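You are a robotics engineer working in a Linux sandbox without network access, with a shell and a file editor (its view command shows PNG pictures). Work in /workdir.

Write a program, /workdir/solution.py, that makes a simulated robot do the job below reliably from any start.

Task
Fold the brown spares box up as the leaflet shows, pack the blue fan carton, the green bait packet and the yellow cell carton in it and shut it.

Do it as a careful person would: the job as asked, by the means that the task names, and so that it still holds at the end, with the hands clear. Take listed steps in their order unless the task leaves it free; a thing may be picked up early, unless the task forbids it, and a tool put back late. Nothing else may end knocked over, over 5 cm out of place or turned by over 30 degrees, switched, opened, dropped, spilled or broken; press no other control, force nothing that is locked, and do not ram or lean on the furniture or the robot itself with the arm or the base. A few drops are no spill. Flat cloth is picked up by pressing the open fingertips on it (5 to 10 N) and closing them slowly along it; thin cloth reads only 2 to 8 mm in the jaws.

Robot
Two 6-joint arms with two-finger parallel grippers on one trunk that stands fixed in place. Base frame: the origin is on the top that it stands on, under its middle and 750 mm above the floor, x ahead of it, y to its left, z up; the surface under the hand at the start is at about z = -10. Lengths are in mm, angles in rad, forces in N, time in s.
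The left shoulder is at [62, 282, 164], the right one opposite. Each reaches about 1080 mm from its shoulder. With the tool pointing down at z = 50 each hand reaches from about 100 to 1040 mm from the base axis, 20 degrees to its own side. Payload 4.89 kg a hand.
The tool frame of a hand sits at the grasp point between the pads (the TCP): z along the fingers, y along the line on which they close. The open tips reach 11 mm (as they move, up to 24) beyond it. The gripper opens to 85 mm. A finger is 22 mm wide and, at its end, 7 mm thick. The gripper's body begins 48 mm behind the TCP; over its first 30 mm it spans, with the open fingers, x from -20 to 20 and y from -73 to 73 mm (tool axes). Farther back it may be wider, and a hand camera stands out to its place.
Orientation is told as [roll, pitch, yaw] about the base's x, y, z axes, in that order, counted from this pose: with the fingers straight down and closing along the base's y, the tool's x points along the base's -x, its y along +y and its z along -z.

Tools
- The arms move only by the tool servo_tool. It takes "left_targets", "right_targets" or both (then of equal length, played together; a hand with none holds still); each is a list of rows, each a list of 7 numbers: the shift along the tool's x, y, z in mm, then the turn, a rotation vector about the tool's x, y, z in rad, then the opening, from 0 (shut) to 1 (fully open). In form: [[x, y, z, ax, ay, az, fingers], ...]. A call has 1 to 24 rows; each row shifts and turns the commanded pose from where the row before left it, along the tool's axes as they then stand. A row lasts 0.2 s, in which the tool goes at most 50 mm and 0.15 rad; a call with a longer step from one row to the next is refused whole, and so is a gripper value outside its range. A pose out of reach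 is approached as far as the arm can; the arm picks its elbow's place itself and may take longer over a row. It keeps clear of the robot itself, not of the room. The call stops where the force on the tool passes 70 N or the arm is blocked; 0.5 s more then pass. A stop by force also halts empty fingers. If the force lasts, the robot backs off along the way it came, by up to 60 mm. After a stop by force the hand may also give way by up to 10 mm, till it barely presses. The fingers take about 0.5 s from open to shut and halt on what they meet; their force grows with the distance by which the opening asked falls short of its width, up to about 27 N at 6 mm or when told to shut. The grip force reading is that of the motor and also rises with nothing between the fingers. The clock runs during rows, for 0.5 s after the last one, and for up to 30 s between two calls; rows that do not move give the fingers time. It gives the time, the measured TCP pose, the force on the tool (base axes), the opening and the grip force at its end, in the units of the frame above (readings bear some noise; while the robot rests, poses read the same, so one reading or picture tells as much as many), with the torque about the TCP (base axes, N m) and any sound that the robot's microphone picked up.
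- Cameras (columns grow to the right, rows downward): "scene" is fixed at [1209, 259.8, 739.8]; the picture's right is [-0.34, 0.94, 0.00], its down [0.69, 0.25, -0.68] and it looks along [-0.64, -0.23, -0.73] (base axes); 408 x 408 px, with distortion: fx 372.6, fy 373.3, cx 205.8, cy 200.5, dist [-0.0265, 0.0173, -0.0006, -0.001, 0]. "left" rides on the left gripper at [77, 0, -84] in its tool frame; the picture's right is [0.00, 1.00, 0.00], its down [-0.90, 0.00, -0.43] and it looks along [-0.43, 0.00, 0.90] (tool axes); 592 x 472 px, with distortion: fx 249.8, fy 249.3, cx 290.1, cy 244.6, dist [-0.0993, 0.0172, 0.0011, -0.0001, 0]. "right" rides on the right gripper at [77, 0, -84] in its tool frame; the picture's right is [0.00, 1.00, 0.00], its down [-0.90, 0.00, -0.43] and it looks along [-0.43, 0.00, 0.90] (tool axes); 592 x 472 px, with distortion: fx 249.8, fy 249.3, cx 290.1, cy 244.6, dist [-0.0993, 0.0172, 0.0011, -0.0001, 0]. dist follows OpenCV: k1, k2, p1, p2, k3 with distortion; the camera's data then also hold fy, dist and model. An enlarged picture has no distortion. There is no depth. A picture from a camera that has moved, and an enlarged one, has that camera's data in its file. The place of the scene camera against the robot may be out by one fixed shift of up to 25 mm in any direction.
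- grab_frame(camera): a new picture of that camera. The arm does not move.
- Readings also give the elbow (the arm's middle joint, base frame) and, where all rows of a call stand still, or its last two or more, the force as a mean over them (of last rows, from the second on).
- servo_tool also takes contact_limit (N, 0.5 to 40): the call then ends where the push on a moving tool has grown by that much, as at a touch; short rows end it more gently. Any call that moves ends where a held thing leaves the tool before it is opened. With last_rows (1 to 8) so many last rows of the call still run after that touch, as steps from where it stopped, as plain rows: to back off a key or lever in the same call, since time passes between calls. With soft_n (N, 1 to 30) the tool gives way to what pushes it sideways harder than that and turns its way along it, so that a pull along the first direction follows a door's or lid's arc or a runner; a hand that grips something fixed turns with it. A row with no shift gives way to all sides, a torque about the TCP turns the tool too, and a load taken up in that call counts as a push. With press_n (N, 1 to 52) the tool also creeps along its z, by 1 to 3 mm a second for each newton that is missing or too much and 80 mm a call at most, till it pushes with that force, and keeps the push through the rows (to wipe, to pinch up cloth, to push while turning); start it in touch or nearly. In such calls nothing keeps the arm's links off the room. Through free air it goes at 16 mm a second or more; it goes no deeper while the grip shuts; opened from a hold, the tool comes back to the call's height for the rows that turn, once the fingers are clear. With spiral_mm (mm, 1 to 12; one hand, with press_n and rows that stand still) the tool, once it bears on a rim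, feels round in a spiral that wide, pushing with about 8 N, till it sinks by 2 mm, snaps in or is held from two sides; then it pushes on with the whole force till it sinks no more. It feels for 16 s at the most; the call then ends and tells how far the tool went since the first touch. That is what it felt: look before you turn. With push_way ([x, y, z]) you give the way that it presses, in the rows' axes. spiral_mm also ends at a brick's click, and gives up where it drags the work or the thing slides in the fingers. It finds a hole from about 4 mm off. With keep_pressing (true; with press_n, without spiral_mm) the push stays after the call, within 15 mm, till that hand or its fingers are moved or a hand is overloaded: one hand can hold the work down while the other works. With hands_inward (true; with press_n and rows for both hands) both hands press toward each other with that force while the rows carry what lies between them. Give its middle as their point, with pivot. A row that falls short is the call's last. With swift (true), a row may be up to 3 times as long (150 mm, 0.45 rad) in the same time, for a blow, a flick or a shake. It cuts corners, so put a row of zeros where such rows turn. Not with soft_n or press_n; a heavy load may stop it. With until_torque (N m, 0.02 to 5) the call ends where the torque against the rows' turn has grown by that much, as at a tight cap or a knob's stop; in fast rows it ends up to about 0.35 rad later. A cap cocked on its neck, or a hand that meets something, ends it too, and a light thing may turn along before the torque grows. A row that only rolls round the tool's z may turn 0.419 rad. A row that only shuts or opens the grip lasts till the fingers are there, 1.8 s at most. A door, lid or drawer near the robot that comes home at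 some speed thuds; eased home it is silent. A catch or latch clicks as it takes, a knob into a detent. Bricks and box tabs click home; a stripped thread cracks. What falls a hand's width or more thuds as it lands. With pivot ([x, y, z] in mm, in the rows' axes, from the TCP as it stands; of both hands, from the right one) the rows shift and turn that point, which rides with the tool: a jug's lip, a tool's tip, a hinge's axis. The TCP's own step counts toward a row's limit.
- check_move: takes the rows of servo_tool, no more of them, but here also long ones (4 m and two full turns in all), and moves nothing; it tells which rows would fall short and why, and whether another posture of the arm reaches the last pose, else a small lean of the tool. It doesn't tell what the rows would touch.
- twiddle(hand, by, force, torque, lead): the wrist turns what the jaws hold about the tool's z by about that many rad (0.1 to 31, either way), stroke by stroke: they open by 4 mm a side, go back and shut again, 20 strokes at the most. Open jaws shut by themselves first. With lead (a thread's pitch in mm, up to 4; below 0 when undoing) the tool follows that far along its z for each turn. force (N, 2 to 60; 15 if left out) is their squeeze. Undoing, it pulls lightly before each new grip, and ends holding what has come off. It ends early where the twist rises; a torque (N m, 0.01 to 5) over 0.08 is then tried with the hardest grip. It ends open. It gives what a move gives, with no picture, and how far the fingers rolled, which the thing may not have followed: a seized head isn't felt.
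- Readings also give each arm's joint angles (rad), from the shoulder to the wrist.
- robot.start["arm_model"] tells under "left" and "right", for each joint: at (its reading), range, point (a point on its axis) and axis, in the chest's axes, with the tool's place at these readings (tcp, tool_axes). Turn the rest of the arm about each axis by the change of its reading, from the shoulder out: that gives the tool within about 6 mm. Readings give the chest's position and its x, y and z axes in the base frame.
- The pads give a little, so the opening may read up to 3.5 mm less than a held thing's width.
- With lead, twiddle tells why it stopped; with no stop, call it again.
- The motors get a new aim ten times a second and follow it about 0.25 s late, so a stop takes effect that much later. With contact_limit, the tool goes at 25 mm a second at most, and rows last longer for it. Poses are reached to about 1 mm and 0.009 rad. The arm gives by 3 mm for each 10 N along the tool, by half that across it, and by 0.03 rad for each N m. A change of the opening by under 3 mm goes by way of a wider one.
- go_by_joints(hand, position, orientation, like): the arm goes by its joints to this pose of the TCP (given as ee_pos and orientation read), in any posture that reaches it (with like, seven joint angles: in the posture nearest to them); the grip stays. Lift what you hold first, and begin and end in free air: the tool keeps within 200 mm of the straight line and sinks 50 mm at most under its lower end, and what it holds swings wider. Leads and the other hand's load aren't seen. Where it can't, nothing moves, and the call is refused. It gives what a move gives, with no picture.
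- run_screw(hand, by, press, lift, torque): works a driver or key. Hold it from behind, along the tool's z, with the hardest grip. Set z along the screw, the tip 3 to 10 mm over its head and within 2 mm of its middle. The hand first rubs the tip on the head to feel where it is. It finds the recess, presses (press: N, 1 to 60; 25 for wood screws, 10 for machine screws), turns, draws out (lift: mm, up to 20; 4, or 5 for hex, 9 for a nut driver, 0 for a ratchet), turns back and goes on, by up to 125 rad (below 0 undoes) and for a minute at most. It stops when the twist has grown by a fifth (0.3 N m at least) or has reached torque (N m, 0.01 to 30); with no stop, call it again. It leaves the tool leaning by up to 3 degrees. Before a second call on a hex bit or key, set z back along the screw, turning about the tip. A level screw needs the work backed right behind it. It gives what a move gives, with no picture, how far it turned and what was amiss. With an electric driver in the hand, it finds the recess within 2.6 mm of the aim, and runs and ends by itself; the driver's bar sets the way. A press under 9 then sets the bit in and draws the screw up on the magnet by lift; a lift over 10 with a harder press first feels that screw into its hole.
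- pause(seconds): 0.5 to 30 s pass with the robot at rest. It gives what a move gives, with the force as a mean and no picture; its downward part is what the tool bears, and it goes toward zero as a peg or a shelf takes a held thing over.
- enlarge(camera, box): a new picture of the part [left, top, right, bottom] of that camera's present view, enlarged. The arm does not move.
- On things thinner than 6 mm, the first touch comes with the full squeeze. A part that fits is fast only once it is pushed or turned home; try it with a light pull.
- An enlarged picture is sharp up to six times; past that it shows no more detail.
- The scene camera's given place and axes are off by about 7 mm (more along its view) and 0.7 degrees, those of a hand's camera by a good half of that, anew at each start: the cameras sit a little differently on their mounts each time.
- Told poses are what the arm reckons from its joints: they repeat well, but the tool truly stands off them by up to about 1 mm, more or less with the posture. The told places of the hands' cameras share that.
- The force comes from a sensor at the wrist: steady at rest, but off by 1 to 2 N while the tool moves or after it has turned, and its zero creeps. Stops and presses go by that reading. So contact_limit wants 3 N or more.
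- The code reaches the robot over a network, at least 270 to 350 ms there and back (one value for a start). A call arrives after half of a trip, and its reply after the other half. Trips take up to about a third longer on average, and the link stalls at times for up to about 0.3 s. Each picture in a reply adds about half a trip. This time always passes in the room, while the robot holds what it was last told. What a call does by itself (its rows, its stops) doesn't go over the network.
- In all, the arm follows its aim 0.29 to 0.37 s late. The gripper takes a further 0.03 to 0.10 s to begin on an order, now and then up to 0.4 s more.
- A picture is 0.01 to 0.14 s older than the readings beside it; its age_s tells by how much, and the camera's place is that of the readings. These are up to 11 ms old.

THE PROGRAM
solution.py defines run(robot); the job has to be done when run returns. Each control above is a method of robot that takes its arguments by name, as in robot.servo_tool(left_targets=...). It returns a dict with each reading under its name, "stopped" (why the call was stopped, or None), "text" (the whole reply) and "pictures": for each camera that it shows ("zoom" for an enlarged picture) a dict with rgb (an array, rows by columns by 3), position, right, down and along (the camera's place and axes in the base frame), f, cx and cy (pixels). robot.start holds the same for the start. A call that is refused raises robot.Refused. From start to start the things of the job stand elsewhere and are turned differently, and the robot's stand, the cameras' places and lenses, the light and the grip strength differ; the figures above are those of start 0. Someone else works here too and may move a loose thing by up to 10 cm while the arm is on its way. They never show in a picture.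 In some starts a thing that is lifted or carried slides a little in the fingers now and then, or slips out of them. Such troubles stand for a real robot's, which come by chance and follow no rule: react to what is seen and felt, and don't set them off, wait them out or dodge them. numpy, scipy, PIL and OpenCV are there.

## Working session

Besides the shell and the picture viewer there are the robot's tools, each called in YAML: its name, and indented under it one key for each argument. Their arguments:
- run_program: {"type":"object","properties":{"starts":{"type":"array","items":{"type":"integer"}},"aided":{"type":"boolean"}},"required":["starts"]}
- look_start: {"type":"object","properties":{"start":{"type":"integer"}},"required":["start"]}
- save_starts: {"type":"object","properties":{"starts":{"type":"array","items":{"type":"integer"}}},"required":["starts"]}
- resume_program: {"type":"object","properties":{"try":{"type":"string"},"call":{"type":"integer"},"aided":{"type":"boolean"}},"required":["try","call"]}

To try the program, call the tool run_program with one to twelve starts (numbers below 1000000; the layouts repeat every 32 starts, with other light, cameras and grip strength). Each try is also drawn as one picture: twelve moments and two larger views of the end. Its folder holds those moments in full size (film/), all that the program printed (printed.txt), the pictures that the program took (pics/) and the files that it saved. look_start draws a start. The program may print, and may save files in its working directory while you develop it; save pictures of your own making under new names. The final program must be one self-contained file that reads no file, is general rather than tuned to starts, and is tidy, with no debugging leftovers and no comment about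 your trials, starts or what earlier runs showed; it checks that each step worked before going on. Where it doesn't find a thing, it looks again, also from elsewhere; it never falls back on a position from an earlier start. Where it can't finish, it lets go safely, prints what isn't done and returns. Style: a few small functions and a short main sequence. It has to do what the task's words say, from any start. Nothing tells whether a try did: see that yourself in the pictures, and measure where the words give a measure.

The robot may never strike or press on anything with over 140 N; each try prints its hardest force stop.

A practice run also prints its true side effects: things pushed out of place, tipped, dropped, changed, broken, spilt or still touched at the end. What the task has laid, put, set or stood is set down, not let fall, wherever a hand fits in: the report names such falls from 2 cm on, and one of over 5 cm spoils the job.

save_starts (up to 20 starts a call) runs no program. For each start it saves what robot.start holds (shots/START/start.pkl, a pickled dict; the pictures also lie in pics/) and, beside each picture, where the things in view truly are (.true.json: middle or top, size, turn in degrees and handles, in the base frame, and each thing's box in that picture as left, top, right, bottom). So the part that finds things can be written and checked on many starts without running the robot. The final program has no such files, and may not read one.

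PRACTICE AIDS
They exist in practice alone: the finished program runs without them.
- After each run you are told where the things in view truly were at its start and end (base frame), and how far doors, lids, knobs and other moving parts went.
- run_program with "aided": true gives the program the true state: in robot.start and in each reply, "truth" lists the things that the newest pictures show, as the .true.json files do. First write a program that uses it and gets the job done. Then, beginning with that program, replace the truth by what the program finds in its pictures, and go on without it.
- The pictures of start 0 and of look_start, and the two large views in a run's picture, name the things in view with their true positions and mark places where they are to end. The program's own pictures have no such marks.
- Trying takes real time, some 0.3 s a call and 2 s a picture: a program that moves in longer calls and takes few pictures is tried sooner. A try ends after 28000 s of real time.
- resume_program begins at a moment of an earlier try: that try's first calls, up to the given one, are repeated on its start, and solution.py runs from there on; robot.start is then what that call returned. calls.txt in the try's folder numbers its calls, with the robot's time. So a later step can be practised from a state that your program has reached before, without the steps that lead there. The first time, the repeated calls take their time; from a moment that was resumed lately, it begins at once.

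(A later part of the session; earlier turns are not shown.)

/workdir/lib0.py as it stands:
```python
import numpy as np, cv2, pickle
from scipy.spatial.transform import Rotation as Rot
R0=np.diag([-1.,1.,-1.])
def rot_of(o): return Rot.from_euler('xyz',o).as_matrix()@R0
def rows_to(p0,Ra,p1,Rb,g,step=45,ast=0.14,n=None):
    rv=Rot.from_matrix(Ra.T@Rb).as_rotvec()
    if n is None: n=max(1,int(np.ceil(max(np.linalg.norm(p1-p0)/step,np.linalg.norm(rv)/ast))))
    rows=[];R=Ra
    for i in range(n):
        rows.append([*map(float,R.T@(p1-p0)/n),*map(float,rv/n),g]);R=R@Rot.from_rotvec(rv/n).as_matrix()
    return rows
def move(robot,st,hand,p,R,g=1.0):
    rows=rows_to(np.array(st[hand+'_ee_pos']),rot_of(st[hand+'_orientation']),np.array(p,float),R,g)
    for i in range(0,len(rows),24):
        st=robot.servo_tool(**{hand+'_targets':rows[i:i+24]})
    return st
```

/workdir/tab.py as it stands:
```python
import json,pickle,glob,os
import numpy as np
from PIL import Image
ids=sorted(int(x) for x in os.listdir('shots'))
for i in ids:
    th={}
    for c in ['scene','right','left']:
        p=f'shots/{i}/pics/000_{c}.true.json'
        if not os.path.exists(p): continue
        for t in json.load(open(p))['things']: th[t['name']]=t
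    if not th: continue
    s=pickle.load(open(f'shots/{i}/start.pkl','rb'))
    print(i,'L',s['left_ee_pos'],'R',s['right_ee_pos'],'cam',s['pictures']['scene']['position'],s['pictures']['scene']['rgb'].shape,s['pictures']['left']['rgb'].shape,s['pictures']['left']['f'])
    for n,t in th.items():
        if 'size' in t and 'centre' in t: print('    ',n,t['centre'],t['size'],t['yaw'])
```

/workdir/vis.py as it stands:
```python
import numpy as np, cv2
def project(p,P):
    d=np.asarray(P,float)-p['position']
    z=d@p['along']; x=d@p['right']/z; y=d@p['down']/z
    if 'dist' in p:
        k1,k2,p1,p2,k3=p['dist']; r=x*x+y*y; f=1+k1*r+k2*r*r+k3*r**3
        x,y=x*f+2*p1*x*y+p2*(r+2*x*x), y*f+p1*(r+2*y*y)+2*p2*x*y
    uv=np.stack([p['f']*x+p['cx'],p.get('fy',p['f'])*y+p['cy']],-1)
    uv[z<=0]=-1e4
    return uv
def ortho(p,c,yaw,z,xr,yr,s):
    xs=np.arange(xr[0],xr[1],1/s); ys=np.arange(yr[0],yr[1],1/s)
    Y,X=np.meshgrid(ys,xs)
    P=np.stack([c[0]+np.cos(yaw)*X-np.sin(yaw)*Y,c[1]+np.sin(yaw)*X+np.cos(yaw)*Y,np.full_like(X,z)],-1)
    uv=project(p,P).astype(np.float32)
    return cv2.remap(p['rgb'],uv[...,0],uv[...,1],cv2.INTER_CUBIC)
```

View /workdir/view/ortho.png

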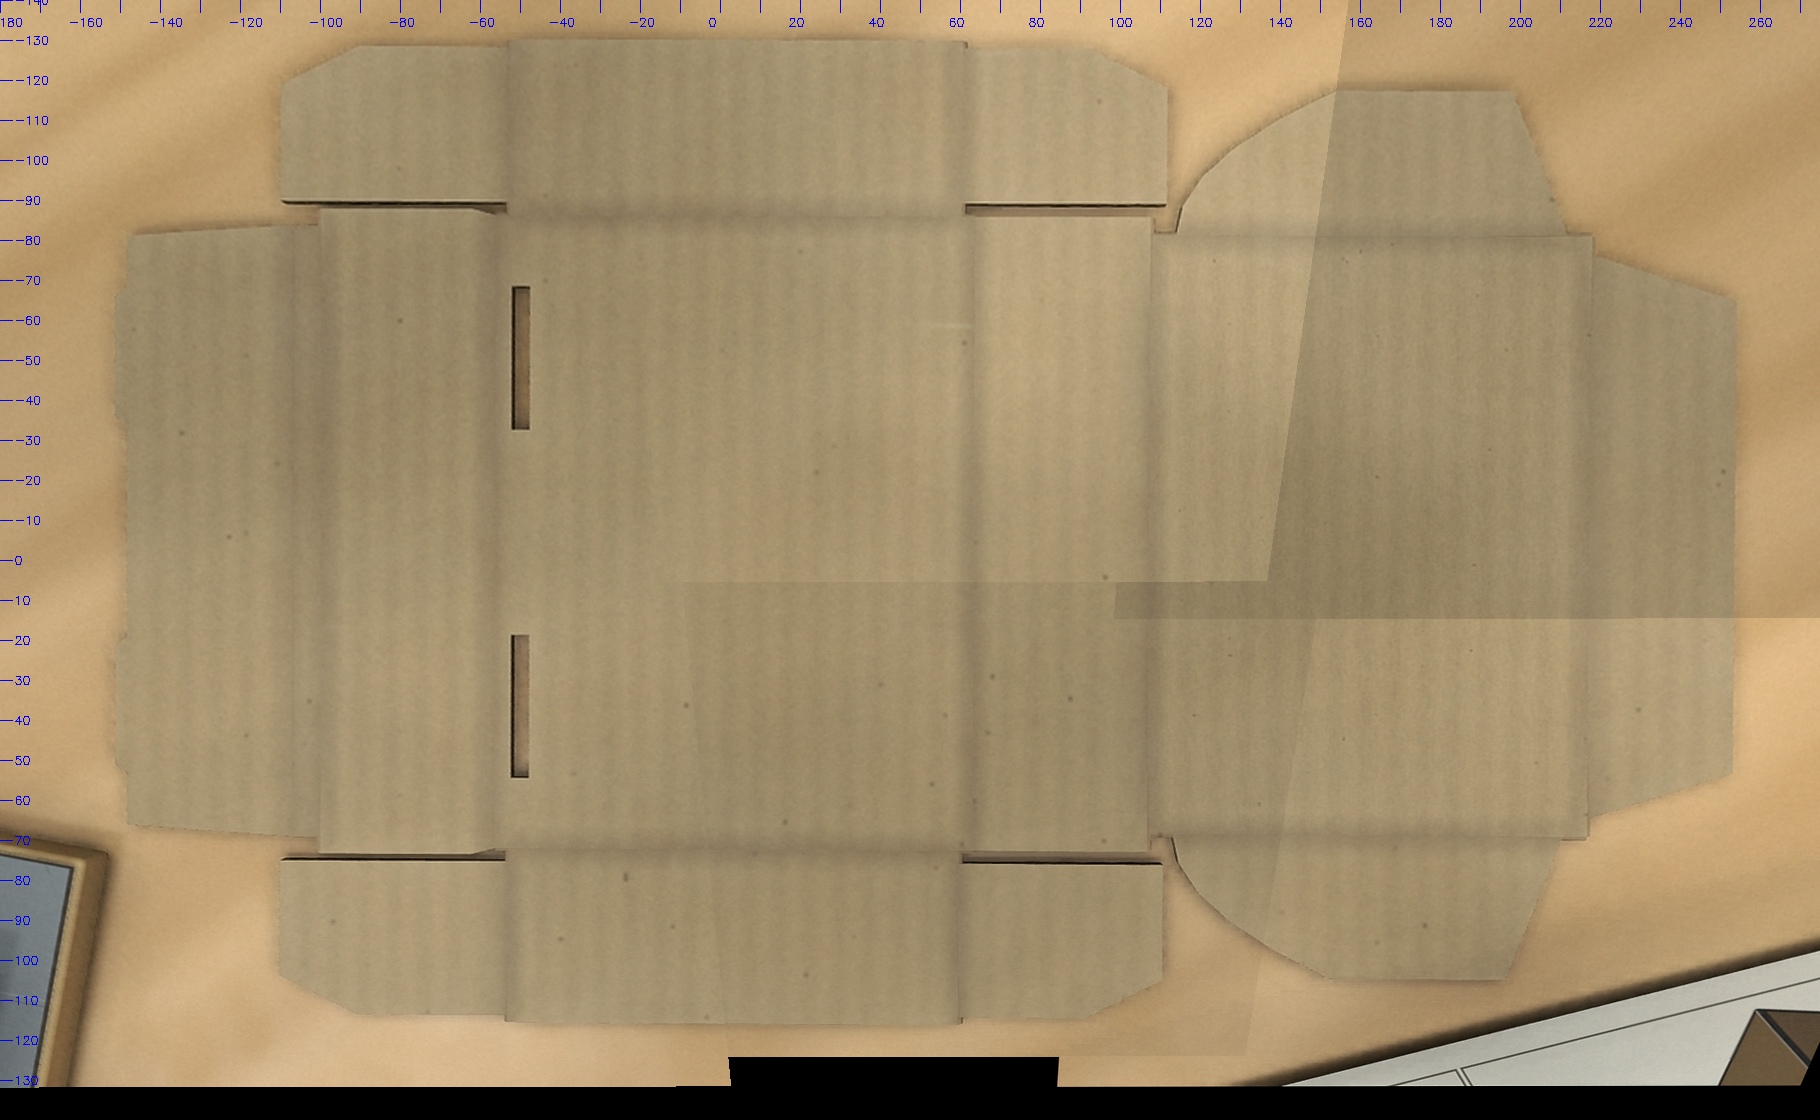

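```bash
cd /workdir
cat lib0.py > solution.py; cat >> solution.py <<'E'
def show(t,st,h):
    print(t,st['time'],st[h+'_ee_pos'],st[h+'_orientation'],st[h+'_wrist_force'],st[h+'_moment'],st[h+'_opening'],st['stopped'])
def run(robot):
    st=robot.start
    out={}
    st=move(robot,st,'right',[650,-50,150],R0,0)
    print([k for k in st.keys()][-6:], st['pictures'].keys())
    R=Rot.from_euler('z',np.radians(-90)).as_matrix()@Rot.from_euler('y',np.radians(-100)).as_matrix()@R0
    st=move(robot,st,'left',[650,170,270],R,1)
    print(st['text'])
    for k,(yaw,g) in enumerate([(90,0),(90,.5),(90,1),(0,0)]):
        st=move(robot,st,'right',[650,-50,150],Rot.from_euler('z',np.radians(yaw)).as_matrix()@R0,g)
        st=robot.servo_tool(right_targets=[[0,0,0,0,0,0,g]]*4)
        out[k]=(st,robot.grab_frame(camera='left')['pictures']['left'],robot.enlarge(camera='left',box=[170,90,410,280])['pictures']['zoom'])
    pickle.dump(out,open('grip.pkl','wb'))
    st=move(robot,st,'right',[700,-130,30],R0,0); show('above',st,'right')
    st=robot.servo_tool(right_targets=[[0,0,1,0,0,0,0]]*24,contact_limit=3); show('touch',st,'right'); print(st['text'])
    st=robot.servo_tool(right_targets=[[0,0,0,0,0,0,0]]*3); show('still',st,'right')
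    for d in (2,2,2,0,-2,-2,-2,-1,-1):
        st=robot.servo_tool(right_targets=[[0,0,d,0,0,0,0]]+[[0,0,0,0,0,0,0]]*3); show(d,st,'right')
        if d==0:
            st=robot.servo_tool(left_targets=[[0,0,-3,0,0,0,1]]*10); show('other',st,'right')
            st=robot.pause(seconds=3); show('pause',st,'right')
    st=robot.servo_tool(right_targets=[[0,0,0,0,0,0,0]]*8,press_n=20,keep_pressing=True); show('press',st,'right'); print(st['text'])
    st=robot.servo_tool(left_targets=[[0,0,-3,0,0,0,1]]*10); show('other',st,'right')
    st=robot.servo_tool(right_targets=[[0,0,-20,0,0,0,0]]+[[0,0,0,0,0,0,0]]*3); show('up20',st,'right')
E
```

```text
(no output)
```

run_program:
  starts: [25]
  aided: true

```text
start 25: the program ran to its end; ended at 67 s after 35 calls; force stops 0; side effects: none; picture: runs/005_start25/film.png
truly, at the start (base frame, mm): brown spares box middle [703.0, 31.0, -8.0], turned -90.0 degrees; blue fan carton middle [313.0, -34.0, 11.0], turned -82.0 degrees; brown spares box inside top [704.0, 31.0, -7.0], turned -90.0 degrees; green bait packet middle [397.0, -18.0, 11.0], turned -79.0 degrees; yellow cell carton middle [480.0, -2.0, 12.0], turned -76.0 degrees; brown spares box right front ear middle [615.0, -73.0, -8.0], turned to -0.0 degrees (shut 90.0, open 0.0); brown spares box left front ear middle [616.0, 135.0, -8.0], turned to -0.0 degrees (shut 90.0, open 0.0); narrow parts board middle [397.0, -18.0, -4.0], turned -79.0 degrees; brown spares box left side middle [703.0, 135.0, -8.0], turned to -0.0 degrees (shut 90.0, open 0.0); brown spares box right side middle [702.0, -73.0, -8.0], turned to -0.0 degrees (shut 90.0, open 0.0); brown spares box inner wall middle [567.0, 31.0, -8.0], turned to 0.0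 degrees (shut 90.0, open 0.0); brown spares box wall top middle [592.0, 31.0, -8.0], turned to -0.0 degrees (shut 90.0, open 0.0); brown spares box front wall middle [618.0, 31.0, -8.0], turned to -0.0 degrees (shut 90.0, open 0.0); box leaflet middle [864.0, -276.0, 123.0], turned 174.0 degrees; brown spares box left back ear middle [787.0, 135.0, -8.0], turned to 0.0 degrees (shut 90.0, open 0.0); brown spares box right back ear middle [786.0, -73.0, -8.0], turned to 0.0 degrees (shut 90.0, open 0.0)
truly, at the end (base frame, mm): brown spares box middle [703.0, 31.0, -8.0], turned -90.0 degrees; blue fan carton middle [313.0, -34.0, 11.0], turned -82.0 degrees; brown spares box inside top [704.0, 31.0, -7.0], turned -90.0 degrees; green bait packet middle [397.0, -18.0, 11.0], turned -79.0 degrees; yellow cell carton middle [480.0, -2.0, 12.0], turned -76.0 degrees; brown spares box right side middle [702.0, -73.0, -8.0], turned to -0.0 degrees (shut 90.0, open 0.0); brown spares box right front ear middle [615.0, -73.0, -8.0], turned to -0.0 degrees (shut 90.0, open 0.0); brown spares box right back ear middle [786.0, -73.0, -8.0], turned to 0.0 degrees (shut 90.0, open 0.0); brown spares box front wall middle [618.0, 31.0, -8.0], turned to -0.0 degrees (shut 90.0, open 0.0); brown spares box right lid wing middle [868.0, -63.0, -8.0], turned to 0.0 degrees (shut 90.0, open 0.0); brown spares box back wall middle [787.0, 31.0, -8.0], turned to -0.0 degrees (shut 90.0, open 0.0); brown spares box wall top middle [592.0, 31.0, -8.0], turned to -0.0 degrees (shut 90.0, open 0.0); brown spares box inner wall middle [567.0, 31.0, -8.0], turned to 0.0 degrees (shut 90.0, open 0.0); box leaflet middle [860.0, -295.0, 123.0], turned 179.0 degrees; brown spares box lid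 middle [866.0, 31.0, -8.0], turned to -0.0 degrees (shut 90.0, open 0.0); brown spares box left side middle [703.0, 135.0, -8.0], turned to -0.0 degrees (shut 90.0, open 0.0)
truly, parts that move: brown spares box right front ear turns from 90 (shut) to 0 (open) degrees: -0 at the start, -0 to -0 on the way, -0 at the end; brown spares box left front ear turns from 90 (shut) to 0 (open) degrees: -0 at the start, -0 to -0 on the way, -0 at the end; brown spares box left side turns from 90 (shut) to 0 (open) degrees: -0 at the start, -0 to -0 on the way, -0 at the end; brown spares box right side turns from 90 (shut) to 0 (open) degrees: -0 at the start, -0 to -0 on the way, -0 at the end; brown spares box inner wall turns from 90 (shut) to 0 (open) degrees: 0 at the start, 0 to 0 on the way, 0 at the end; brown spares box wall top turns from 90 (shut) to 0 (open) degrees: -0 at the start, -0 to -0 on the way, -0 at the end; brown spares box front wall turns from 90 (shut) to 0 (open) degrees: -0 at the start, -0 to -0 on the way, -0 at the end; brown spares box left back ear turns from 90 (shut) to 0 (open) degrees: 0 at the start, 0 to 0 on the way, 0 at the end
the force on the tool changed by as much as was asked; the commanded pose now lies on the row's line, as far along as the tool got
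still 36.0 [699.7, -130.3, 13.6] [-0.002, 0.003, 0.0] [0.3, -0.1, 0.1] [0.0, 0.04, -0.02] 0.0 None
2 37.9 [699.7, -130.3, 13.5] [-0.002, 0.003, 0.0] [-1.6, -0.5, 4.3] [-0.02, -0.01, -0.01] 0.0 None
2 39.8 [699.7, -130.3, 13.5] [-0.002, 0.002, 0.0] [-2.9, -1.0, 8.7] [-0.02, 0.06, -0.03] 0.0 None
2 41.6 [699.7, -130.2, 13.5] [-0.002, 0.002, 0.0] [-4.6, -1.8, 12.7] [0.01, 0.07, -0.02] 0.0 None
0 43.4 [699.7, -130.2, 13.5] [-0.002, 0.002, 0.0] [-4.8, -1.8, 13.1] [0.02, 0.05, -0.02] 0.0 None
other 46.4 [699.7, -130.2, 13.5] [-0.002, 0.002, 0.0] [-4.9, -1.6, 12.8] [-0.01, 0.04, -0.01] 0.0 None
pause 50.3 [699.7, -130.2, 13.5] [-0.002, 0.002, 0.0] [-4.6, -1.6, 12.7] [0.0, 0.07, 0.0] 0.0 None
-2 52.1 [699.7, -130.2, 13.5] [-0.002, 0.002, 0.0] [-3.3, -1.2, 8.5] [0.0, 0.02, -0.01] 0.0 None
-2 53.9 [699.7, -130.2, 13.5] [-0.002, 0.003, 0.0] [-1.5, -0.7, 4.4] [0.02, 0.02, -0.02] 0.0 None
-2 55.7 [699.8, -130.2, 13.6] [-0.002, 0.003, 0.0] [0.5, -0.1, 0.3] [0.02, 0.02, -0.01] 0.0 None
-1 57.6 [699.7, -130.1, 14.6] [-0.002, 0.003, 0.0] [-0.1, -0.2, 0.1] [0.02, -0.03, -0.01] 0.0 None
-1 59.4 [699.7, -130.4, 15.6] [-0.002, 0.003, 0.0] [-0.1, 0.1, -0.5] [-0.03, -0.03, -0.02] 0.0 None
press 62.0 [699.8, -130.2, 13.6] [-0.002, 0.002, 0.0] [-7.9, -2.3, 21.9] [-0.04, 0.12, 0.0] 0.0 None
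time: 62.0
left_ee_pos: [628.1, 209.8, 279.9]
left_orientation: [-1.206, -1.352, -0.15]
left_wrist_force: [0.6, 1.1, -0.6]
left_mean force: [0.53, 0.89, -0.59]
left_moment: [-0.19, -0.03, -0.21]
left_opening: 85.1
left_grip_force: 0.0
left_joint angles: [-0.311, 0.246, 0.0, 1.852, 1.164, 0.131, -2.306]
left_elbow: [161.1, 444.9, 575.7]
right_ee_pos: [699.8, -130.2, 13.6]
right_orientation: [-0.002, 0.002, 0.0]
right_wrist_force: [-7.9, -2.3, 21.9]
right_mean force: [-5.89, -1.5, 17.67]
right_still pressing with: 20
right_moment: [-0.04, 0.12, 0.0]
right_opening: 0.0
right_grip_force: 34.3
right_joint angles: [0.234, 0.703, 0.0, 1.504, 2.204, 1.573, 0.234]
right_elbow: [326.1, -350.0, 488.2]
right joints allow a turn about the tool's z of: [2.793, -3.142]
chest position: [-0.1, 0.1, 163.8]
chest axes: [[1.0, 0.0, 0.0005], [0.0, 1.0, -0.0001], [-0.0005, 0.0001, 1.0]]
other 65.0 [699.9, -130.2, 13.6] [-0.002, 0.002, 0.0] [-7.2, -2.1, 19.5] [-0.03, 0.11, -0.02] 0.0 None
up20 66.8 [699.7, -130.3, 23.9] [-0.002, 0.003, 0.0] [-0.3, 0.2, -0.5] [-0.02, -0.04, -0.04] 0.0 None
```

```bash
cd /workdir; head -3 runs/005_start25/printed.txt | cut -c1-300; python3 -c "
from vis import *
from lib0 import *
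import pickle
o=pickle.load(open('runs/005_start25/grip.pkl','rb'))
ims=[]
for k in range(4):
    st,p,z=o[k]
    R=rot_of(st['right_orientation']);c=np.array(st['right_ee_pos'])
    print(st['right_opening'],p['position'])
    s=3
    U,V=np.meshgrid(np.arange(-85,115 if k==3 else 85,1/s),np.arange(-170,40,1/s))
    P=c+U[...,None]*R[:,0 if k==3 else 1]+V[...,None]*R[:,2]
    uv=project(p,P).astype(np.float32); a=cv2.remap(p['rgb'],uv[...,0],uv[...,1],cv2.INTER_CUBIC)
    uv=project(z,P).astype(np.float32); b=cv2.remap(z['rgb'],uv[...,0],uv[...,1],cv2.INTER_CUBIC)
    a=np.where(b.sum(2,keepdims=True)>0,b,a)
    a=(255*(a/255.)**.6).astype(np.uint8)
    for u in range(-80,115,10):
        cv2.line(a,((u+85)*s,a.shape[0]-8),((u+85)*s,a.shape[0]),(255,0,0))
        if u%20==0: cv2.putText(a,str(u),((u+85)*s-10,a.shape[0]-12),0,.35,(255,0,0))
        for v in range(-160,40,10): cv2.circle(a,((u+85)*s,(v+170)*s),1,(255,0,0),-1)
    for v in range(-160,40,10): cv2.putText(a,str(v),(0,(v+170)*s+4),0,.35,(255,0,0))
    ims.append(a)
cv2.imwrite('view/grip.png',np.hstack([ims[0],ims[2],ims[3]])[:,:,::-1])
"
```

```text
['right_elbow', "right joints allow a turn about the tool's z of", 'chest position', 'chest axes', 'truth', 'pictures'] dict_keys([])
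time: 6.1
left_ee_pos: [634.6, 180.1, 277.7]
0.0 [601.6 265.6 208.6]
42.8 [601.6 265.6 208.6]
85.1 [601.6 265.6 208.6]
0.0 [601.6 265.6 208.6]
```

View /workdir/view/grip.png

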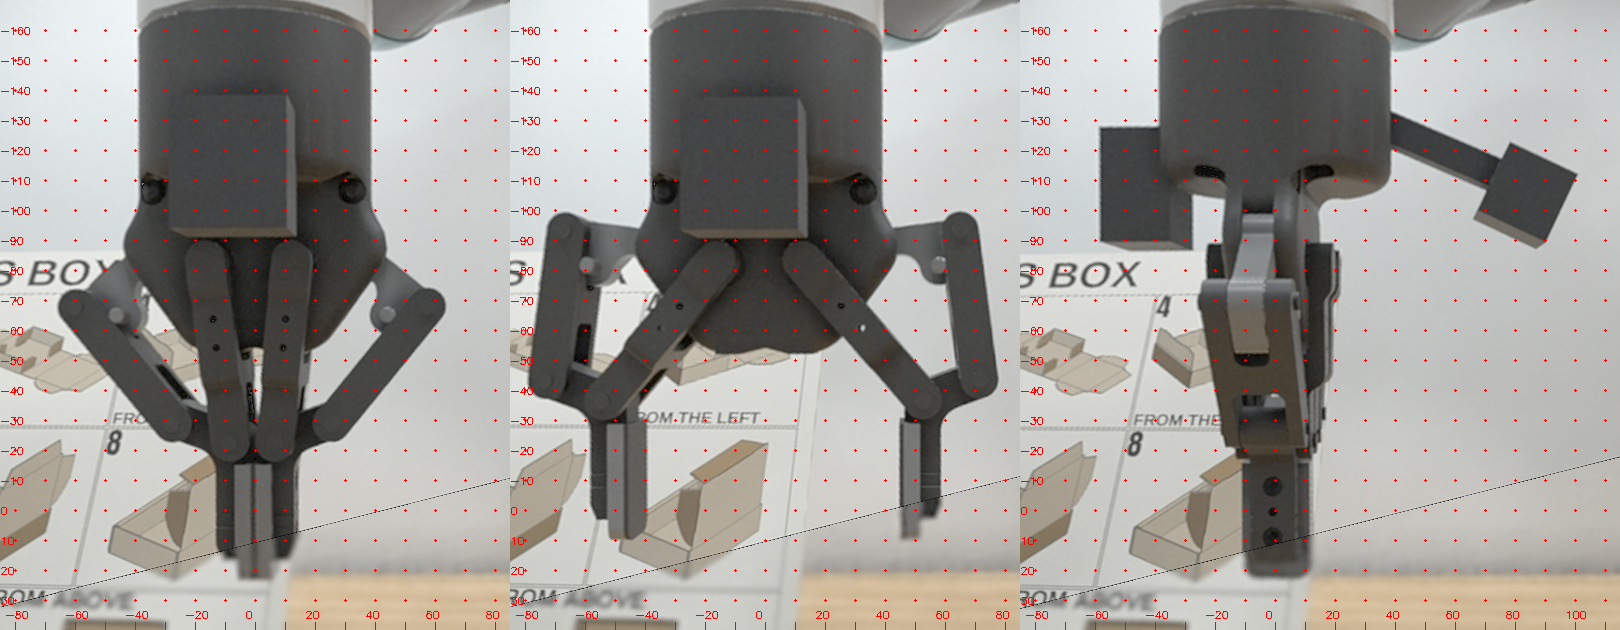

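View /workdir/runs/005_start25/film.png

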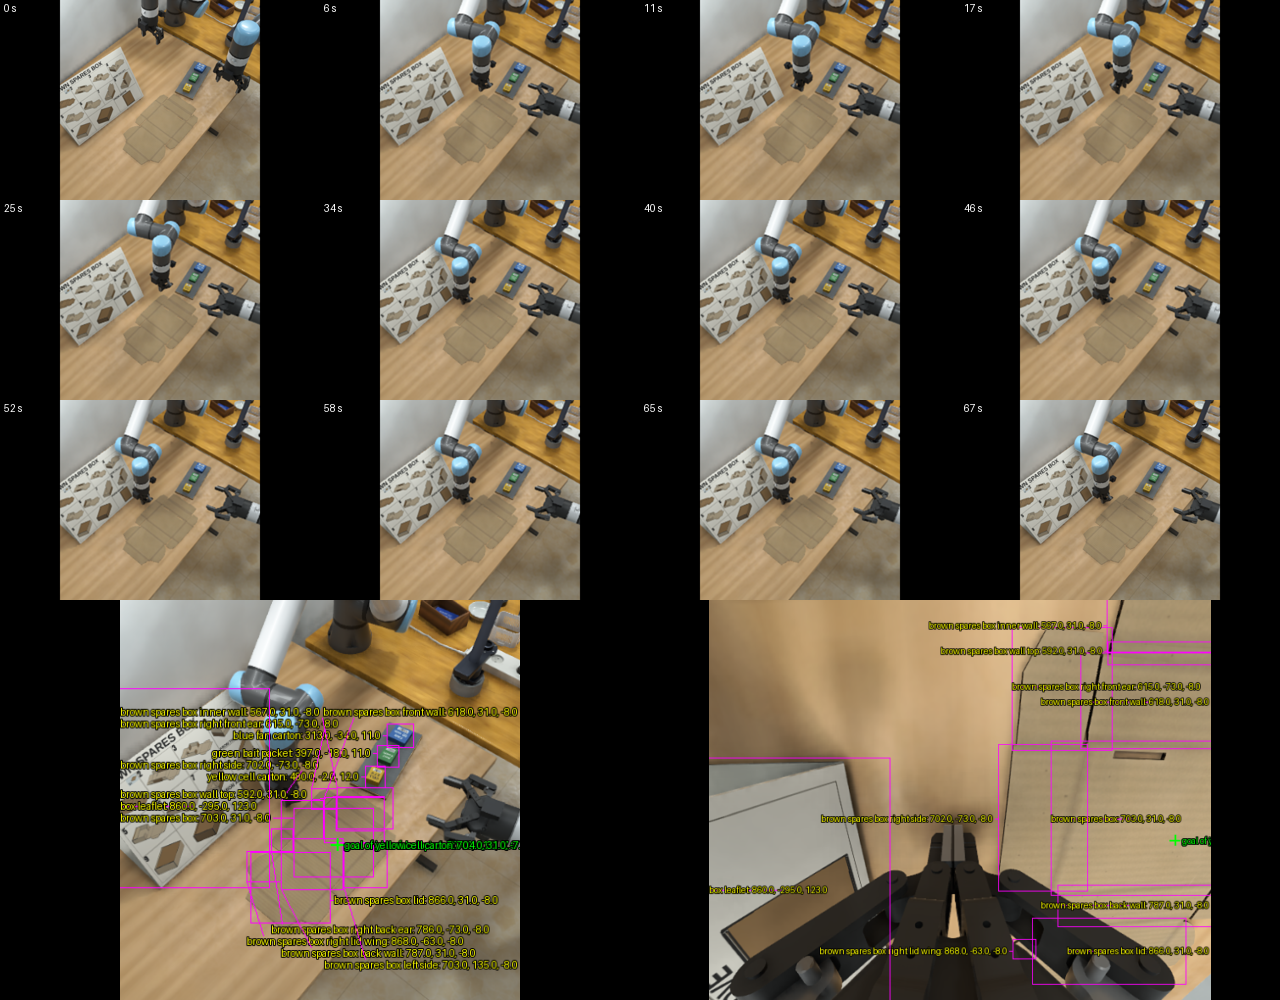

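```bash
cd /workdir
cat > lib1.py <<'E'
import numpy as np, cv2, pickle
from scipy.spatial.transform import Rotation as Rot
DOWN=np.diag([-1.,1.,-1.])
TIP=23.5
def V(*a): return np.array(a,float)
def rot(ax,deg): return Rot.from_euler(ax,deg,degrees=True).as_matrix()
def sind(a): return np.sin(np.radians(a))
def cosd(a): return np.cos(np.radians(a))
class Rig:
    """poses are (tip point, rotation, opening) in the box frame, z=0 on the table"""
    def __init__(s,robot):
        s.robot=robot; s.st=robot.start; s.o=V(0,0,-10); s.B=np.eye(3); s.T={}
        s.cmd={h:(*s.meas(h),min(1,s.st[h+'_opening']/85)) for h in ('left','right')}
        s.take(s.st)
    def take(s,r):
        for t in r.get('truth') or []: s.T[t['name'].replace('brown spares box','').strip()]=dict(t,time=s.st['time'])
    def meas(s,h):
        R=Rot.from_euler('xyz',s.st[h+'_orientation']).as_matrix()@DOWN
        return np.array(s.st[h+'_ee_pos'])+TIP*R[:,2],R
    def frame(s,x,y,yaw): s.o=V(x,y,-10); s.B=rot('z',yaw)
    def at(s,h): p,R,g=s.cmd[h]; return s.B.T@(p-s.o),s.B.T@R,g
    def tip(s,h): return s.B.T@(s.meas(h)[0]-s.o)
    def force(s,h): return s.B.T@np.array(s.st.get(h+'_mean force',s.st[h+'_wrist_force']))
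    def go(s,left=None,right=None,step=45,settle=0,**kw):
        ways={h:(w if isinstance(w,list) else [w]) for h,w in (('left',left),('right',right)) if w is not None}
        cur={h:s.cmd[h] for h in ways}; seq={h:[] for h in ways}
        for i in range(max(map(len,ways.values()))):
            nxt={};n=1
            for h,w in ways.items():
                q=w[min(i,len(w)-1)]
                if not isinstance(q,tuple): q=(q,)
                q=q+(None,)*(3-len(q)); c=cur[h]
                nxt[h]=(c[0] if q[0] is None else s.o+s.B@q[0],c[1] if q[1] is None else s.B@q[1],c[2] if q[2] is None else q[2])
                n=max(n,np.linalg.norm(nxt[h][0]-c[0])/step,Rot.from_matrix(c[1].T@nxt[h][1]).magnitude()/.14)
            n=int(np.ceil(n-1e-6))
            for h in ways:
                a,b=cur[h],nxt[h]; rv=Rot.from_matrix(a[1].T@b[1]).as_rotvec()
                seq[h]+=[(a[0]+(b[0]-a[0])*k/n,a[1]@Rot.from_rotvec(rv*k/n).as_matrix(),a[2]+(b[2]-a[2])*k/n) for k in range(1,n+1)]
            cur=nxt
        for h in ways: seq[h]+=[seq[h][-1]]*settle
        N=len(seq[h])
        for i in range(0,N,24):
            args={}
            for h in ways:
                rows=[]
                for b in seq[h][i:i+24]:
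                    a=s.cmd[h]
                    d=a[1].T@(b[0]-TIP*b[1][:,2]-a[0]+TIP*a[1][:,2])
                    rows.append([*map(float,d.round(6)),*map(float,Rot.from_matrix(a[1].T@b[1]).as_rotvec().round(8)),float(np.clip(b[2],0,1))]); s.cmd[h]=b
                args[h+'_targets']=rows
            s.st=s.robot.servo_tool(**args,**kw); s.take(s.st)
            odd=[l for l in s.st['text'].split('\n') if not l.startswith(('time','left_','right_','chest','left joints','right joints'))]
            if odd: print('   !',s.st['time'],[o[:150] for o in odd])
            if s.st['stopped'] or 'out of reach' in s.st['text']:
                for h in ways: s.cmd[h]=(*s.meas(h),s.cmd[h][2])
                return False
        return True
    def look(s,cam):
        r=s.robot.grab_frame(camera=cam); s.take(r); return r['pictures'][cam]
    def show(s,tag,h,*names):
        a=' '.join(f"{n}={s.T[n]['now']:.0f}"+('' if s.T[n]['time']==s.st['time'] else '?') for n in names if n in s.T)
        b=s.T['']
        print(tag,s.st['time'],h[0],s.tip(h).round(1),'F',s.force(h).round(1),'g',s.st[h+'_opening'],a,'box',b['centre'],b['yaw'],b['tilt'])
def hand(cam,lean=0,toward=0):
    """fingers down, camera at azimuth cam, wrist leaning toward azimuth"""
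    return rot('z',toward)@rot('y',lean)@rot('z',cam-180-toward)@DOWN
np.set_printoptions(suppress=True,precision=1)
E
cat lib1.py > solution.py; cat >> solution.py <<'E'
def run(robot):
    g=Rig(robot); g.frame(702.6,31,-90)
    RL=hand(180); RR=hand(0,15,0)
    g.go(left=[(V(-150,0,150),RL,0),V(-150,0,8)],right=[(V(50,0,150),RR,0),V(50,0,10)])
    g.go(right=V(50,0,-5),step=3,settle=2); g.show('hold','right')
    g.go(left=V(-150,0,-5),step=1,contact_limit=3); g.show('table','left')
    z=g.tip('left')[2]+.3
    g.go(left=V(-143,0,z),settle=3); g.show('free','left','left side')
    for x in (-137,-135,-133):
        g.go(left=V(x,0,z),settle=3); g.show(x,'left','left side')
    g.look('left')
    r=41
    for a0,a1 in ((0,10),(10,20),(20,40),(40,60)):
        g.go(left=[V(-81.5-11-r*cosd(a),0,z+r*sind(a)) for a in np.arange(a0+2.5,a1+1,2.5)],settle=3); g.show(a1,'left','left side')
    g.look('scene'); g.show('pic','left','left side')
    g.go(left=V(-145,0,30),step=8,settle=3); g.show('rel','left','left side')
    g.look('scene'); g.show('pic','left','left side')
E
```

```text
(no output)
```

run_program:
  starts: [25]
  aided: true

```text
start 25: the program ran to its end; ended at 32 s after 15 calls; force stops 0; side effects: spares box is still touched; picture: runs/006_start25/film.png
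truly, at the start (base frame, mm): brown spares box middle [703.0, 31.0, -8.0], turned -90.0 degrees; blue fan carton middle [313.0, -34.0, 11.0], turned -82.0 degrees; brown spares box inside top [704.0, 31.0, -7.0], turned -90.0 degrees; green bait packet middle [397.0, -18.0, 11.0], turned -79.0 degrees; yellow cell carton middle [480.0, -2.0, 12.0], turned -76.0 degrees; brown spares box right front ear middle [615.0, -73.0, -8.0], turned to -0.0 degrees (shut 90.0, open 0.0); brown spares box left front ear middle [616.0, 135.0, -8.0], turned to -0.0 degrees (shut 90.0, open 0.0); narrow parts board middle [397.0, -18.0, -4.0], turned -79.0 degrees; brown spares box left side middle [703.0, 135.0, -8.0], turned to -0.0 degrees (shut 90.0, open 0.0); brown spares box right side middle [702.0, -73.0, -8.0], turned to -0.0 degrees (shut 90.0, open 0.0); brown spares box inner wall middle [567.0, 31.0, -8.0], turned to 0.0 degrees (shut 90.0, open 0.0); brown spares box wall top middle [592.0, 31.0, -8.0], turned to -0.0 degrees (shut 90.0, open 0.0); brown spares box front wall middle [618.0, 31.0, -8.0], turned to -0.0 degrees (shut 90.0, open 0.0); box leaflet middle [864.0, -276.0, 123.0], turned 174.0 degrees; brown spares box left back ear middle [787.0, 135.0, -8.0], turned to 0.0 degrees (shut 90.0, open 0.0); brown spares box right back ear middle [786.0, -73.0, -8.0], turned to 0.0 degrees (shut 90.0, open 0.0)
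truly, at the end (base frame, mm): brown spares box middle [703.0, 26.0, -8.0], turned -90.0 degrees; blue fan carton middle [313.0, -34.0, 11.0], turned -82.0 degrees; brown spares box inside top [705.0, 26.0, -7.0], turned -90.0 degrees; green bait packet middle [397.0, -18.0, 11.0], turned -79.0 degrees; yellow cell carton middle [480.0, -2.0, 12.0], turned -76.0 degrees; brown spares box right side middle [703.0, -78.0, -8.0], turned to 0.1 degrees (shut 90.0, open 0.0); brown spares box left side middle [703.0, 130.0, -8.0], turned to 1.1 degrees (shut 90.0, open 0.0); brown spares box front wall middle [619.0, 26.0, -8.0], turned to 0.0 degrees (shut 90.0, open 0.0); brown spares box back wall middle [787.0, 26.0, -8.0], turned to 0.0 degrees (shut 90.0, open 0.0); brown spares box right back ear middle [787.0, -78.0, -8.0], turned to 0.1 degrees (shut 90.0, open 0.0); brown spares box right front ear middle [617.0, -78.0, -8.0], turned to -0.0 degrees (shut 90.0, open 0.0); brown spares box left back ear middle [786.0, 130.0, -8.0], turned to 0.0 degrees (shut 90.0, open 0.0); brown spares box left front ear middle [616.0, 130.0, -8.0], turned to 0.0 degrees (shut 90.0, open 0.0); brown spares box wall top middle [593.0, 26.0, -8.0], turned to -0.0 degrees (shut 90.0, open 0.0); brown spares box inner wall middle [567.0, 26.0, -8.0], turned to -0.0 degrees (shut 90.0, open 0.0); brown spares box lid middle [866.0, 27.0, -8.0], turned to -0.0 degrees (shut 90.0, open 0.0)
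truly, parts that move: brown spares box right front ear turns from 90 (shut) to 0 (open) degrees: -0 at the start, -0 to -0 on the way, -0 at the end; brown spares box left front ear turns from 90 (shut) to 0 (open) degrees: -0 at the start, -0 to -0 on the way, 0 at the end; brown spares box left side turns from 90 (shut) to 0 (open) degrees: -0 at the start, -0 to 1.1 on the way, 1.1 at the end; brown spares box right side turns from 90 (shut) to 0 (open) degrees: -0 at the start, -0 to 0.1 on the way, 0.1 at the end; brown spares box inner wall turns from 90 (shut) to 0 (open) degrees: 0 at the start, 0 to 0 on the way, -0 at the end; brown spares box wall top turns from 90 (shut) to 0 (open) degrees: -0 at the start, -0 to -0 on the way, -0 at the end; brown spares box front wall turns from 90 (shut) to 0 (open) degrees: -0 at the start, -0 to -0 on the way, 0 at the end; brown spares box left back ear turns from 90 (shut) to 0 (open) degrees: 0 at the start, 0 to 0 on the way, 0 at the end
   ! 6.5 ['the right forearm leant on something, up to 4 N']
hold 6.5 r [49.9  0.3  5.5] F [ 2.4 -4.4 20.5] g 0.0  box [703.0, 31.0, -8.0] -90.0 0
   ! 9.5 ["stopped in row 11 (left hand): the force on the tool changed by as much as was asked; the commanded pose now lies on the row's line, as far along as t"]
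table 9.5 l [-151.    -0.3    0.6] F [ 0.5 -0.   0.4] g 0.0  box [703.0, 31.0, -8.0] -90.0 0
free 11.3 l [-142.8   -0.1    0.7] F [ 0.2 -0.1 -0.3] g 0.0 left side=0 box [703.0, 31.0, -8.0] -90.0 0
-137 13.1 l [-136.6    0.4    1. ] F [-2.   0.2  0.2] g 0.0 left side=-0 box [703.0, 30.0, -8.0] -90.0 0
-135 14.9 l [-135.4    0.4    0.8] F [-3.  -0.   0.2] g 0.0 left side=0 box [703.0, 29.0, -8.0] -90.0 0
-133 16.8 l [-132.5   -0.     0.8] F [-1.6 -0.5 -0. ] g 0.0 left side=-0 box [703.0, 26.0, -8.0] -90.0 0
10 19.8 l [-132.8    0.1    7.5] F [ 0.6 -0.  -0.2] g 0.0 left side=1 box [703.0, 26.0, -8.0] -90.0 0
20 22.2 l [-130.1    0.2   14.6] F [ 0.2  0.  -0.5] g 0.0 left side=1 box [703.0, 26.0, -8.0] -90.0 0
40 25.4 l [-123.6    0.1   27. ] F [ 0.4  0.1 -0.6] g 0.0 left side=1 box [703.0, 26.0, -8.0] -90.0 0
60 28.6 l [-113.1   -0.1   35.7] F [ 0.1  0.1 -0.3] g 0.0 left side=1 box [703.0, 26.0, -8.0] -90.0 0
pic 28.6 l [-113.1   -0.1   35.7] F [ 0.1  0.1 -0.3] g 0.0 left side=1 box [703.0, 26.0, -8.0] -90.0 0
rel 31.8 l [-144.3    0.2   29.4] F [ 0.6 -0.1 -0.3] g 0.0 left side=1 box [703.0, 26.0, -8.0] -90.0 0
pic 31.8 l [-144.3    0.2   29.4] F [ 0.6 -0.1 -0.3] g 0.0 left side=1 box [703.0, 26.0, -8.0] -90.0 0
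```

```bash
cd /workdir; cat lib1.py > solution.py; cat >> solution.py <<'E'
def run(robot):
    g=Rig(robot); g.frame(702.6,31,-90)
    RL=hand(180); RR=hand(0)
    g.go(left=[(V(-150,0,150),RL,0),V(-150,0,8)],right=[(V(50,0,150),RR,0),V(50,0,10)])
    g.go(right=V(50,0,-14),step=3,settle=2); g.show('hold','right')
    g.go(left=V(-150,0,-5),step=1,contact_limit=3); g.show('table','left')
    z=g.tip('left')[2]+.3
    g.go(left=V(-143,0,z),settle=3); g.show('free','left','left side')
    for x in (-137,-135,-133,-130,-127):
        g.go(left=V(x,0,z),settle=3); g.show(x,'left','left side'); g.show('   ','right')
    g.st=robot.pause(seconds=3); g.take(g.st); g.show(x,'left','left side'); g.show('   ','right')
    g.look('left')
    r=34
    for a0,a1 in ((0,10),(10,20),(20,40),(40,60)):
        g.go(left=[V(-81.5-11-r*cosd(a),0,z+r*sind(a)) for a in np.arange(a0+2.5,a1+1,2.5)],settle=3); g.show(a1,'left','left side'); g.show('   ','right')
    g.go(left=V(-145,0,30),step=8,settle=3); g.show('rel','left','left side')
E
```

```text
(no output)
```

run_program:
  starts: [25]
  aided: true

```text
start 25: the program ran to its end; ended at 40 s after 16 calls; force stops 0; side effects: spares box is still touched; picture: runs/007_start25/film.png
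truly, at the start (base frame, mm): brown spares box middle [703.0, 31.0, -8.0], turned -90.0 degrees; blue fan carton middle [313.0, -34.0, 11.0], turned -82.0 degrees; brown spares box inside top [704.0, 31.0, -7.0], turned -90.0 degrees; green bait packet middle [397.0, -18.0, 11.0], turned -79.0 degrees; yellow cell carton middle [480.0, -2.0, 12.0], turned -76.0 degrees; brown spares box right front ear middle [615.0, -73.0, -8.0], turned to -0.0 degrees (shut 90.0, open 0.0); brown spares box left front ear middle [616.0, 135.0, -8.0], turned to -0.0 degrees (shut 90.0, open 0.0); narrow parts board middle [397.0, -18.0, -4.0], turned -79.0 degrees; brown spares box left side middle [703.0, 135.0, -8.0], turned to -0.0 degrees (shut 90.0, open 0.0); brown spares box right side middle [702.0, -73.0, -8.0], turned to -0.0 degrees (shut 90.0, open 0.0); brown spares box inner wall middle [567.0, 31.0, -8.0], turned to 0.0 degrees (shut 90.0, open 0.0); brown spares box wall top middle [592.0, 31.0, -8.0], turned to -0.0 degrees (shut 90.0, open 0.0); brown spares box front wall middle [618.0, 31.0, -8.0], turned to -0.0 degrees (shut 90.0, open 0.0); box leaflet middle [864.0, -276.0, 123.0], turned 174.0 degrees; brown spares box left back ear middle [787.0, 135.0, -8.0], turned to 0.0 degrees (shut 90.0, open 0.0); brown spares box right back ear middle [786.0, -73.0, -8.0], turned to 0.0 degrees (shut 90.0, open 0.0)
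truly, at the end (base frame, mm): brown spares box middle [704.0, 20.0, -8.0], turned -90.0 degrees; blue fan carton middle [313.0, -34.0, 11.0], turned -82.0 degrees; brown spares box inside top [705.0, 20.0, -7.0], turned -90.0 degrees; green bait packet middle [397.0, -18.0, 11.0], turned -79.0 degrees; yellow cell carton middle [480.0, -2.0, 12.0], turned -76.0 degrees; brown spares box right side middle [704.0, -84.0, -8.0], turned to 0.1 degrees (shut 90.0, open 0.0); brown spares box left side middle [703.0, 124.0, -8.0], turned to 0.8 degrees (shut 90.0, open 0.0); brown spares box front wall middle [619.0, 19.0, -8.0], turned to 0.0 degrees (shut 90.0, open 0.0); brown spares box back wall middle [788.0, 20.0, -8.0], turned to 0.0 degrees (shut 90.0, open 0.0); brown spares box right back ear middle [788.0, -84.0, -8.0], turned to 0.1 degrees (shut 90.0, open 0.0); brown spares box left back ear middle [787.0, 124.0, -8.0], turned to 0.1 degrees (shut 90.0, open 0.0); brown spares box right front ear middle [618.0, -85.0, -8.0], turned to 0.0 degrees (shut 90.0, open 0.0); brown spares box left front ear middle [616.0, 123.0, -8.0], turned to 0.0 degrees (shut 90.0, open 0.0); brown spares box wall top middle [594.0, 19.0, -8.0], turned to -0.0 degrees (shut 90.0, open 0.0); brown spares box inner wall middle [568.0, 19.0, -8.0], turned to -0.0 degrees (shut 90.0, open 0.0); brown spares box lid middle [867.0, 21.0, -8.0], turned to -0.0 degrees (shut 90.0, open 0.0)
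truly, parts that move: brown spares box right front ear turns from 90 (shut) to 0 (open) degrees: -0 at the start, -0 to -0 on the way, 0 at the end; brown spares box left front ear turns from 90 (shut) to 0 (open) degrees: -0 at the start, -0 to -0 on the way, 0 at the end; brown spares box left side turns from 90 (shut) to 0 (open) degrees: -0 at the start, -0 to 4.1 on the way, 0.8 at the end; brown spares box right side turns from 90 (shut) to 0 (open) degrees: -0 at the start, -0 to 0.1 on the way, 0.1 at the end; brown spares box inner wall turns from 90 (shut) to 0 (open) degrees: 0 at the start, 0 to 0 on the way, -0 at the end; brown spares box wall top turns from 90 (shut) to 0 (open) degrees: -0 at the start, -0 to -0 on the way, -0 at the end; brown spares box front wall turns from 90 (shut) to 0 (open) degrees: -0 at the start, -0 to -0 on the way, 0 at the end; brown spares box left back ear turns from 90 (shut) to 0 (open) degrees: 0 at the start, 0 to 0.1 on the way, 0.1 at the end
hold 7.1 r [49.6 -0.   2.4] F [ 6.  -8.1 33.1] g 0.0  box [703.0, 31.0, -8.0] -90.0 0
   ! 10.3 ["stopped in row 11 (left hand): the force on the tool changed by as much as was asked; the commanded pose now lies on the row's line, as far along as t"]
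table 10.3 l [-150.5   -0.1    0.5] F [ 0.5 -0.5  2.8] g 0.0  box [703.0, 31.0, -8.0] -90.0 0
free 12.0 l [-143.1    0.5    0.7] F [ 0.1 -0.1  0.2] g 0.0 left side=0 box [703.0, 31.0, -8.0] -90.0 0
-137 13.8 l [-137.6    0.     0.9] F [-1.7  0.1  0.3] g 0.0 left side=0 box [703.0, 31.0, -8.0] -90.0 0
    13.8 r [49.7  0.4  2.9] F [1.6 1.7 2.9] g 0.0  box [703.0, 31.0, -8.0] -90.0 0
-135 15.6 l [-135.5   -0.1    0.4] F [-2.9 -0.3  0.3] g 0.0 left side=0 box [703.0, 29.0, -8.0] -90.0 0
    15.6 r [49.9  0.5  2.9] F [2.3 2.4 3. ] g 0.0  box [703.0, 29.0, -8.0] -90.0 0
-133 17.5 l [-133.2   -0.1    0.5] F [-2.8 -0.3 -0. ] g 0.0 left side=0 box [703.0, 27.0, -8.0] -90.0 0
    17.5 r [49.9  0.5  2.9] F [2.5 2.5 3. ] g 0.0  box [703.0, 27.0, -8.0] -90.0 0
-130 19.3 l [-130.6    0.     0.6] F [-2.7 -0.7  0.8] g 0.0 left side=-0 box [703.0, 24.0, -8.0] -90.0 0
    19.3 r [49.8  0.4  2.9] F [2.3 2.5 3. ] g 0.0  box [703.0, 24.0, -8.0] -90.0 0
-127 21.1 l [-127.3    0.     0.3] F [-3.5 -0.3  0.5] g 0.0 left side=-0 box [704.0, 21.0, -8.0] -90.0 0
    21.1 r [49.9  0.4  2.9] F [2.7 2.5 3.2] g 0.0  box [704.0, 21.0, -8.0] -90.0 0
-127 25.0 l [-127.3    0.     0.3] F [-3.5 -0.3  0.5] g 0.0 left side=-0 box [704.0, 21.0, -8.0] -90.0 0
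    25.0 r [49.9  0.5  2.9] F [2.7 2.6 3. ] g 0.0  box [704.0, 21.0, -8.0] -90.0 0
10 28.0 l [-125.7   -0.1    5.7] F [-2.4 -0.2 -1.3] g 0.0 left side=4 box [704.0, 20.0, -8.0] -90.0 0
    28.0 r [50.   0.3  3.1] F [2.5 2.6 3.1] g 0.0  box [704.0, 20.0, -8.0] -90.0 0
20 30.4 l [-124.3   -0.2   11.8] F [ 0.1 -0.2 -0.3] g 0.0 left side=1 box [704.0, 20.0, -8.0] -90.0 0
    30.4 r [49.9  0.3  3. ] F [2.4 2.6 2.8] g 0.0  box [704.0, 20.0, -8.0] -90.0 0
40 33.6 l [-118.2   -0.2   22.3] F [ 0.2 -0.2 -0.2] g 0.0 left side=1 box [704.0, 20.0, -8.0] -90.0 0
    33.6 r [49.8  0.3  3. ] F [2.3 2.6 3.1] g 0.0  box [704.0, 20.0, -8.0] -90.0 0
60 36.9 l [-109.4    0.9   29.6] F [ 0.2  0.1 -0.3] g 0.0 left side=1 box [704.0, 20.0, -8.0] -90.0 0
    36.9 r [49.8  0.3  3. ] F [2.2 2.7 3.1] g 0.0  box [704.0, 20.0, -8.0] -90.0 0
rel 39.5 l [-144.8    0.1   29.6] F [ 0.4 -0.1  0. ] g 0.0 left side=1 box [704.0, 20.0, -8.0] -90.0 0
```

```bash
cd /workdir
sed -i 's/for h in ways: s.cmd\[h\]=(\*s.meas(h),s.cmd\[h\]\[2\])/for h in (s.cmd if s.st["stopped"] else ways): s.cmd[h]=(*s.meas(h),s.cmd[h][2])/' lib1.py
cat lib1.py > solution.py; cat >> solution.py <<'E'
def run(robot):
    g=Rig(robot); g.frame(702.6,31,-90)
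    RL=hand(180); RR=hand(0)
    g.go(left=[(V(-150,0,150),RL,0),V(-150,0,8)],right=[(V(68,0,150),RR,0),V(68,0,10)])
    g.go(left=V(-150,0,-5),step=1,contact_limit=3)
    z=g.tip('left')[2]+.2
    g.go(right=V(68,0,-14),step=3,settle=2); g.show('hold','right')
    g.go(left=V(-143,0,z),settle=3)
    for x in (-135,-130):
        g.go(left=V(x,0,z),settle=3); g.show(x,'left','left side'); g.show('   ','right')
    r=37
    for a0,a1 in ((0,10),(10,20),(20,40),(40,60)):
        g.go(left=[V(-81.5-11-r*cosd(a),0,z+r*sind(a)) for a in np.arange(a0+2.5,a1+1,2.5)],settle=3); g.show(a1,'left','left side')
    g.go(left=V(-145,0,20),step=8,settle=3); g.show('rel','left','left side')
    g.go(left=[V(-145,0,8),V(-110,0,12),V(-94,0,25)],step=8,settle=3); g.show('90','left','left side')
    g.go(left=V(-145,0,20),step=8,settle=3); g.show('rel','left','left side')
    for a in (105,120,140):
        g.go(left=[V(-94,0,25),V(-94,0,36),V(-94-36*cosd(a),0,2+36*sind(a))],step=8,settle=3); g.show(a,'left','left side')
        g.go(left=[V(-94,0,36),V(-145,0,25)],step=8,settle=3); g.show('rel','left','left side')
    g.st=robot.pause(seconds=20); g.take(g.st); g.show('later','left','left side')
E
```

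```text
(no output)
```

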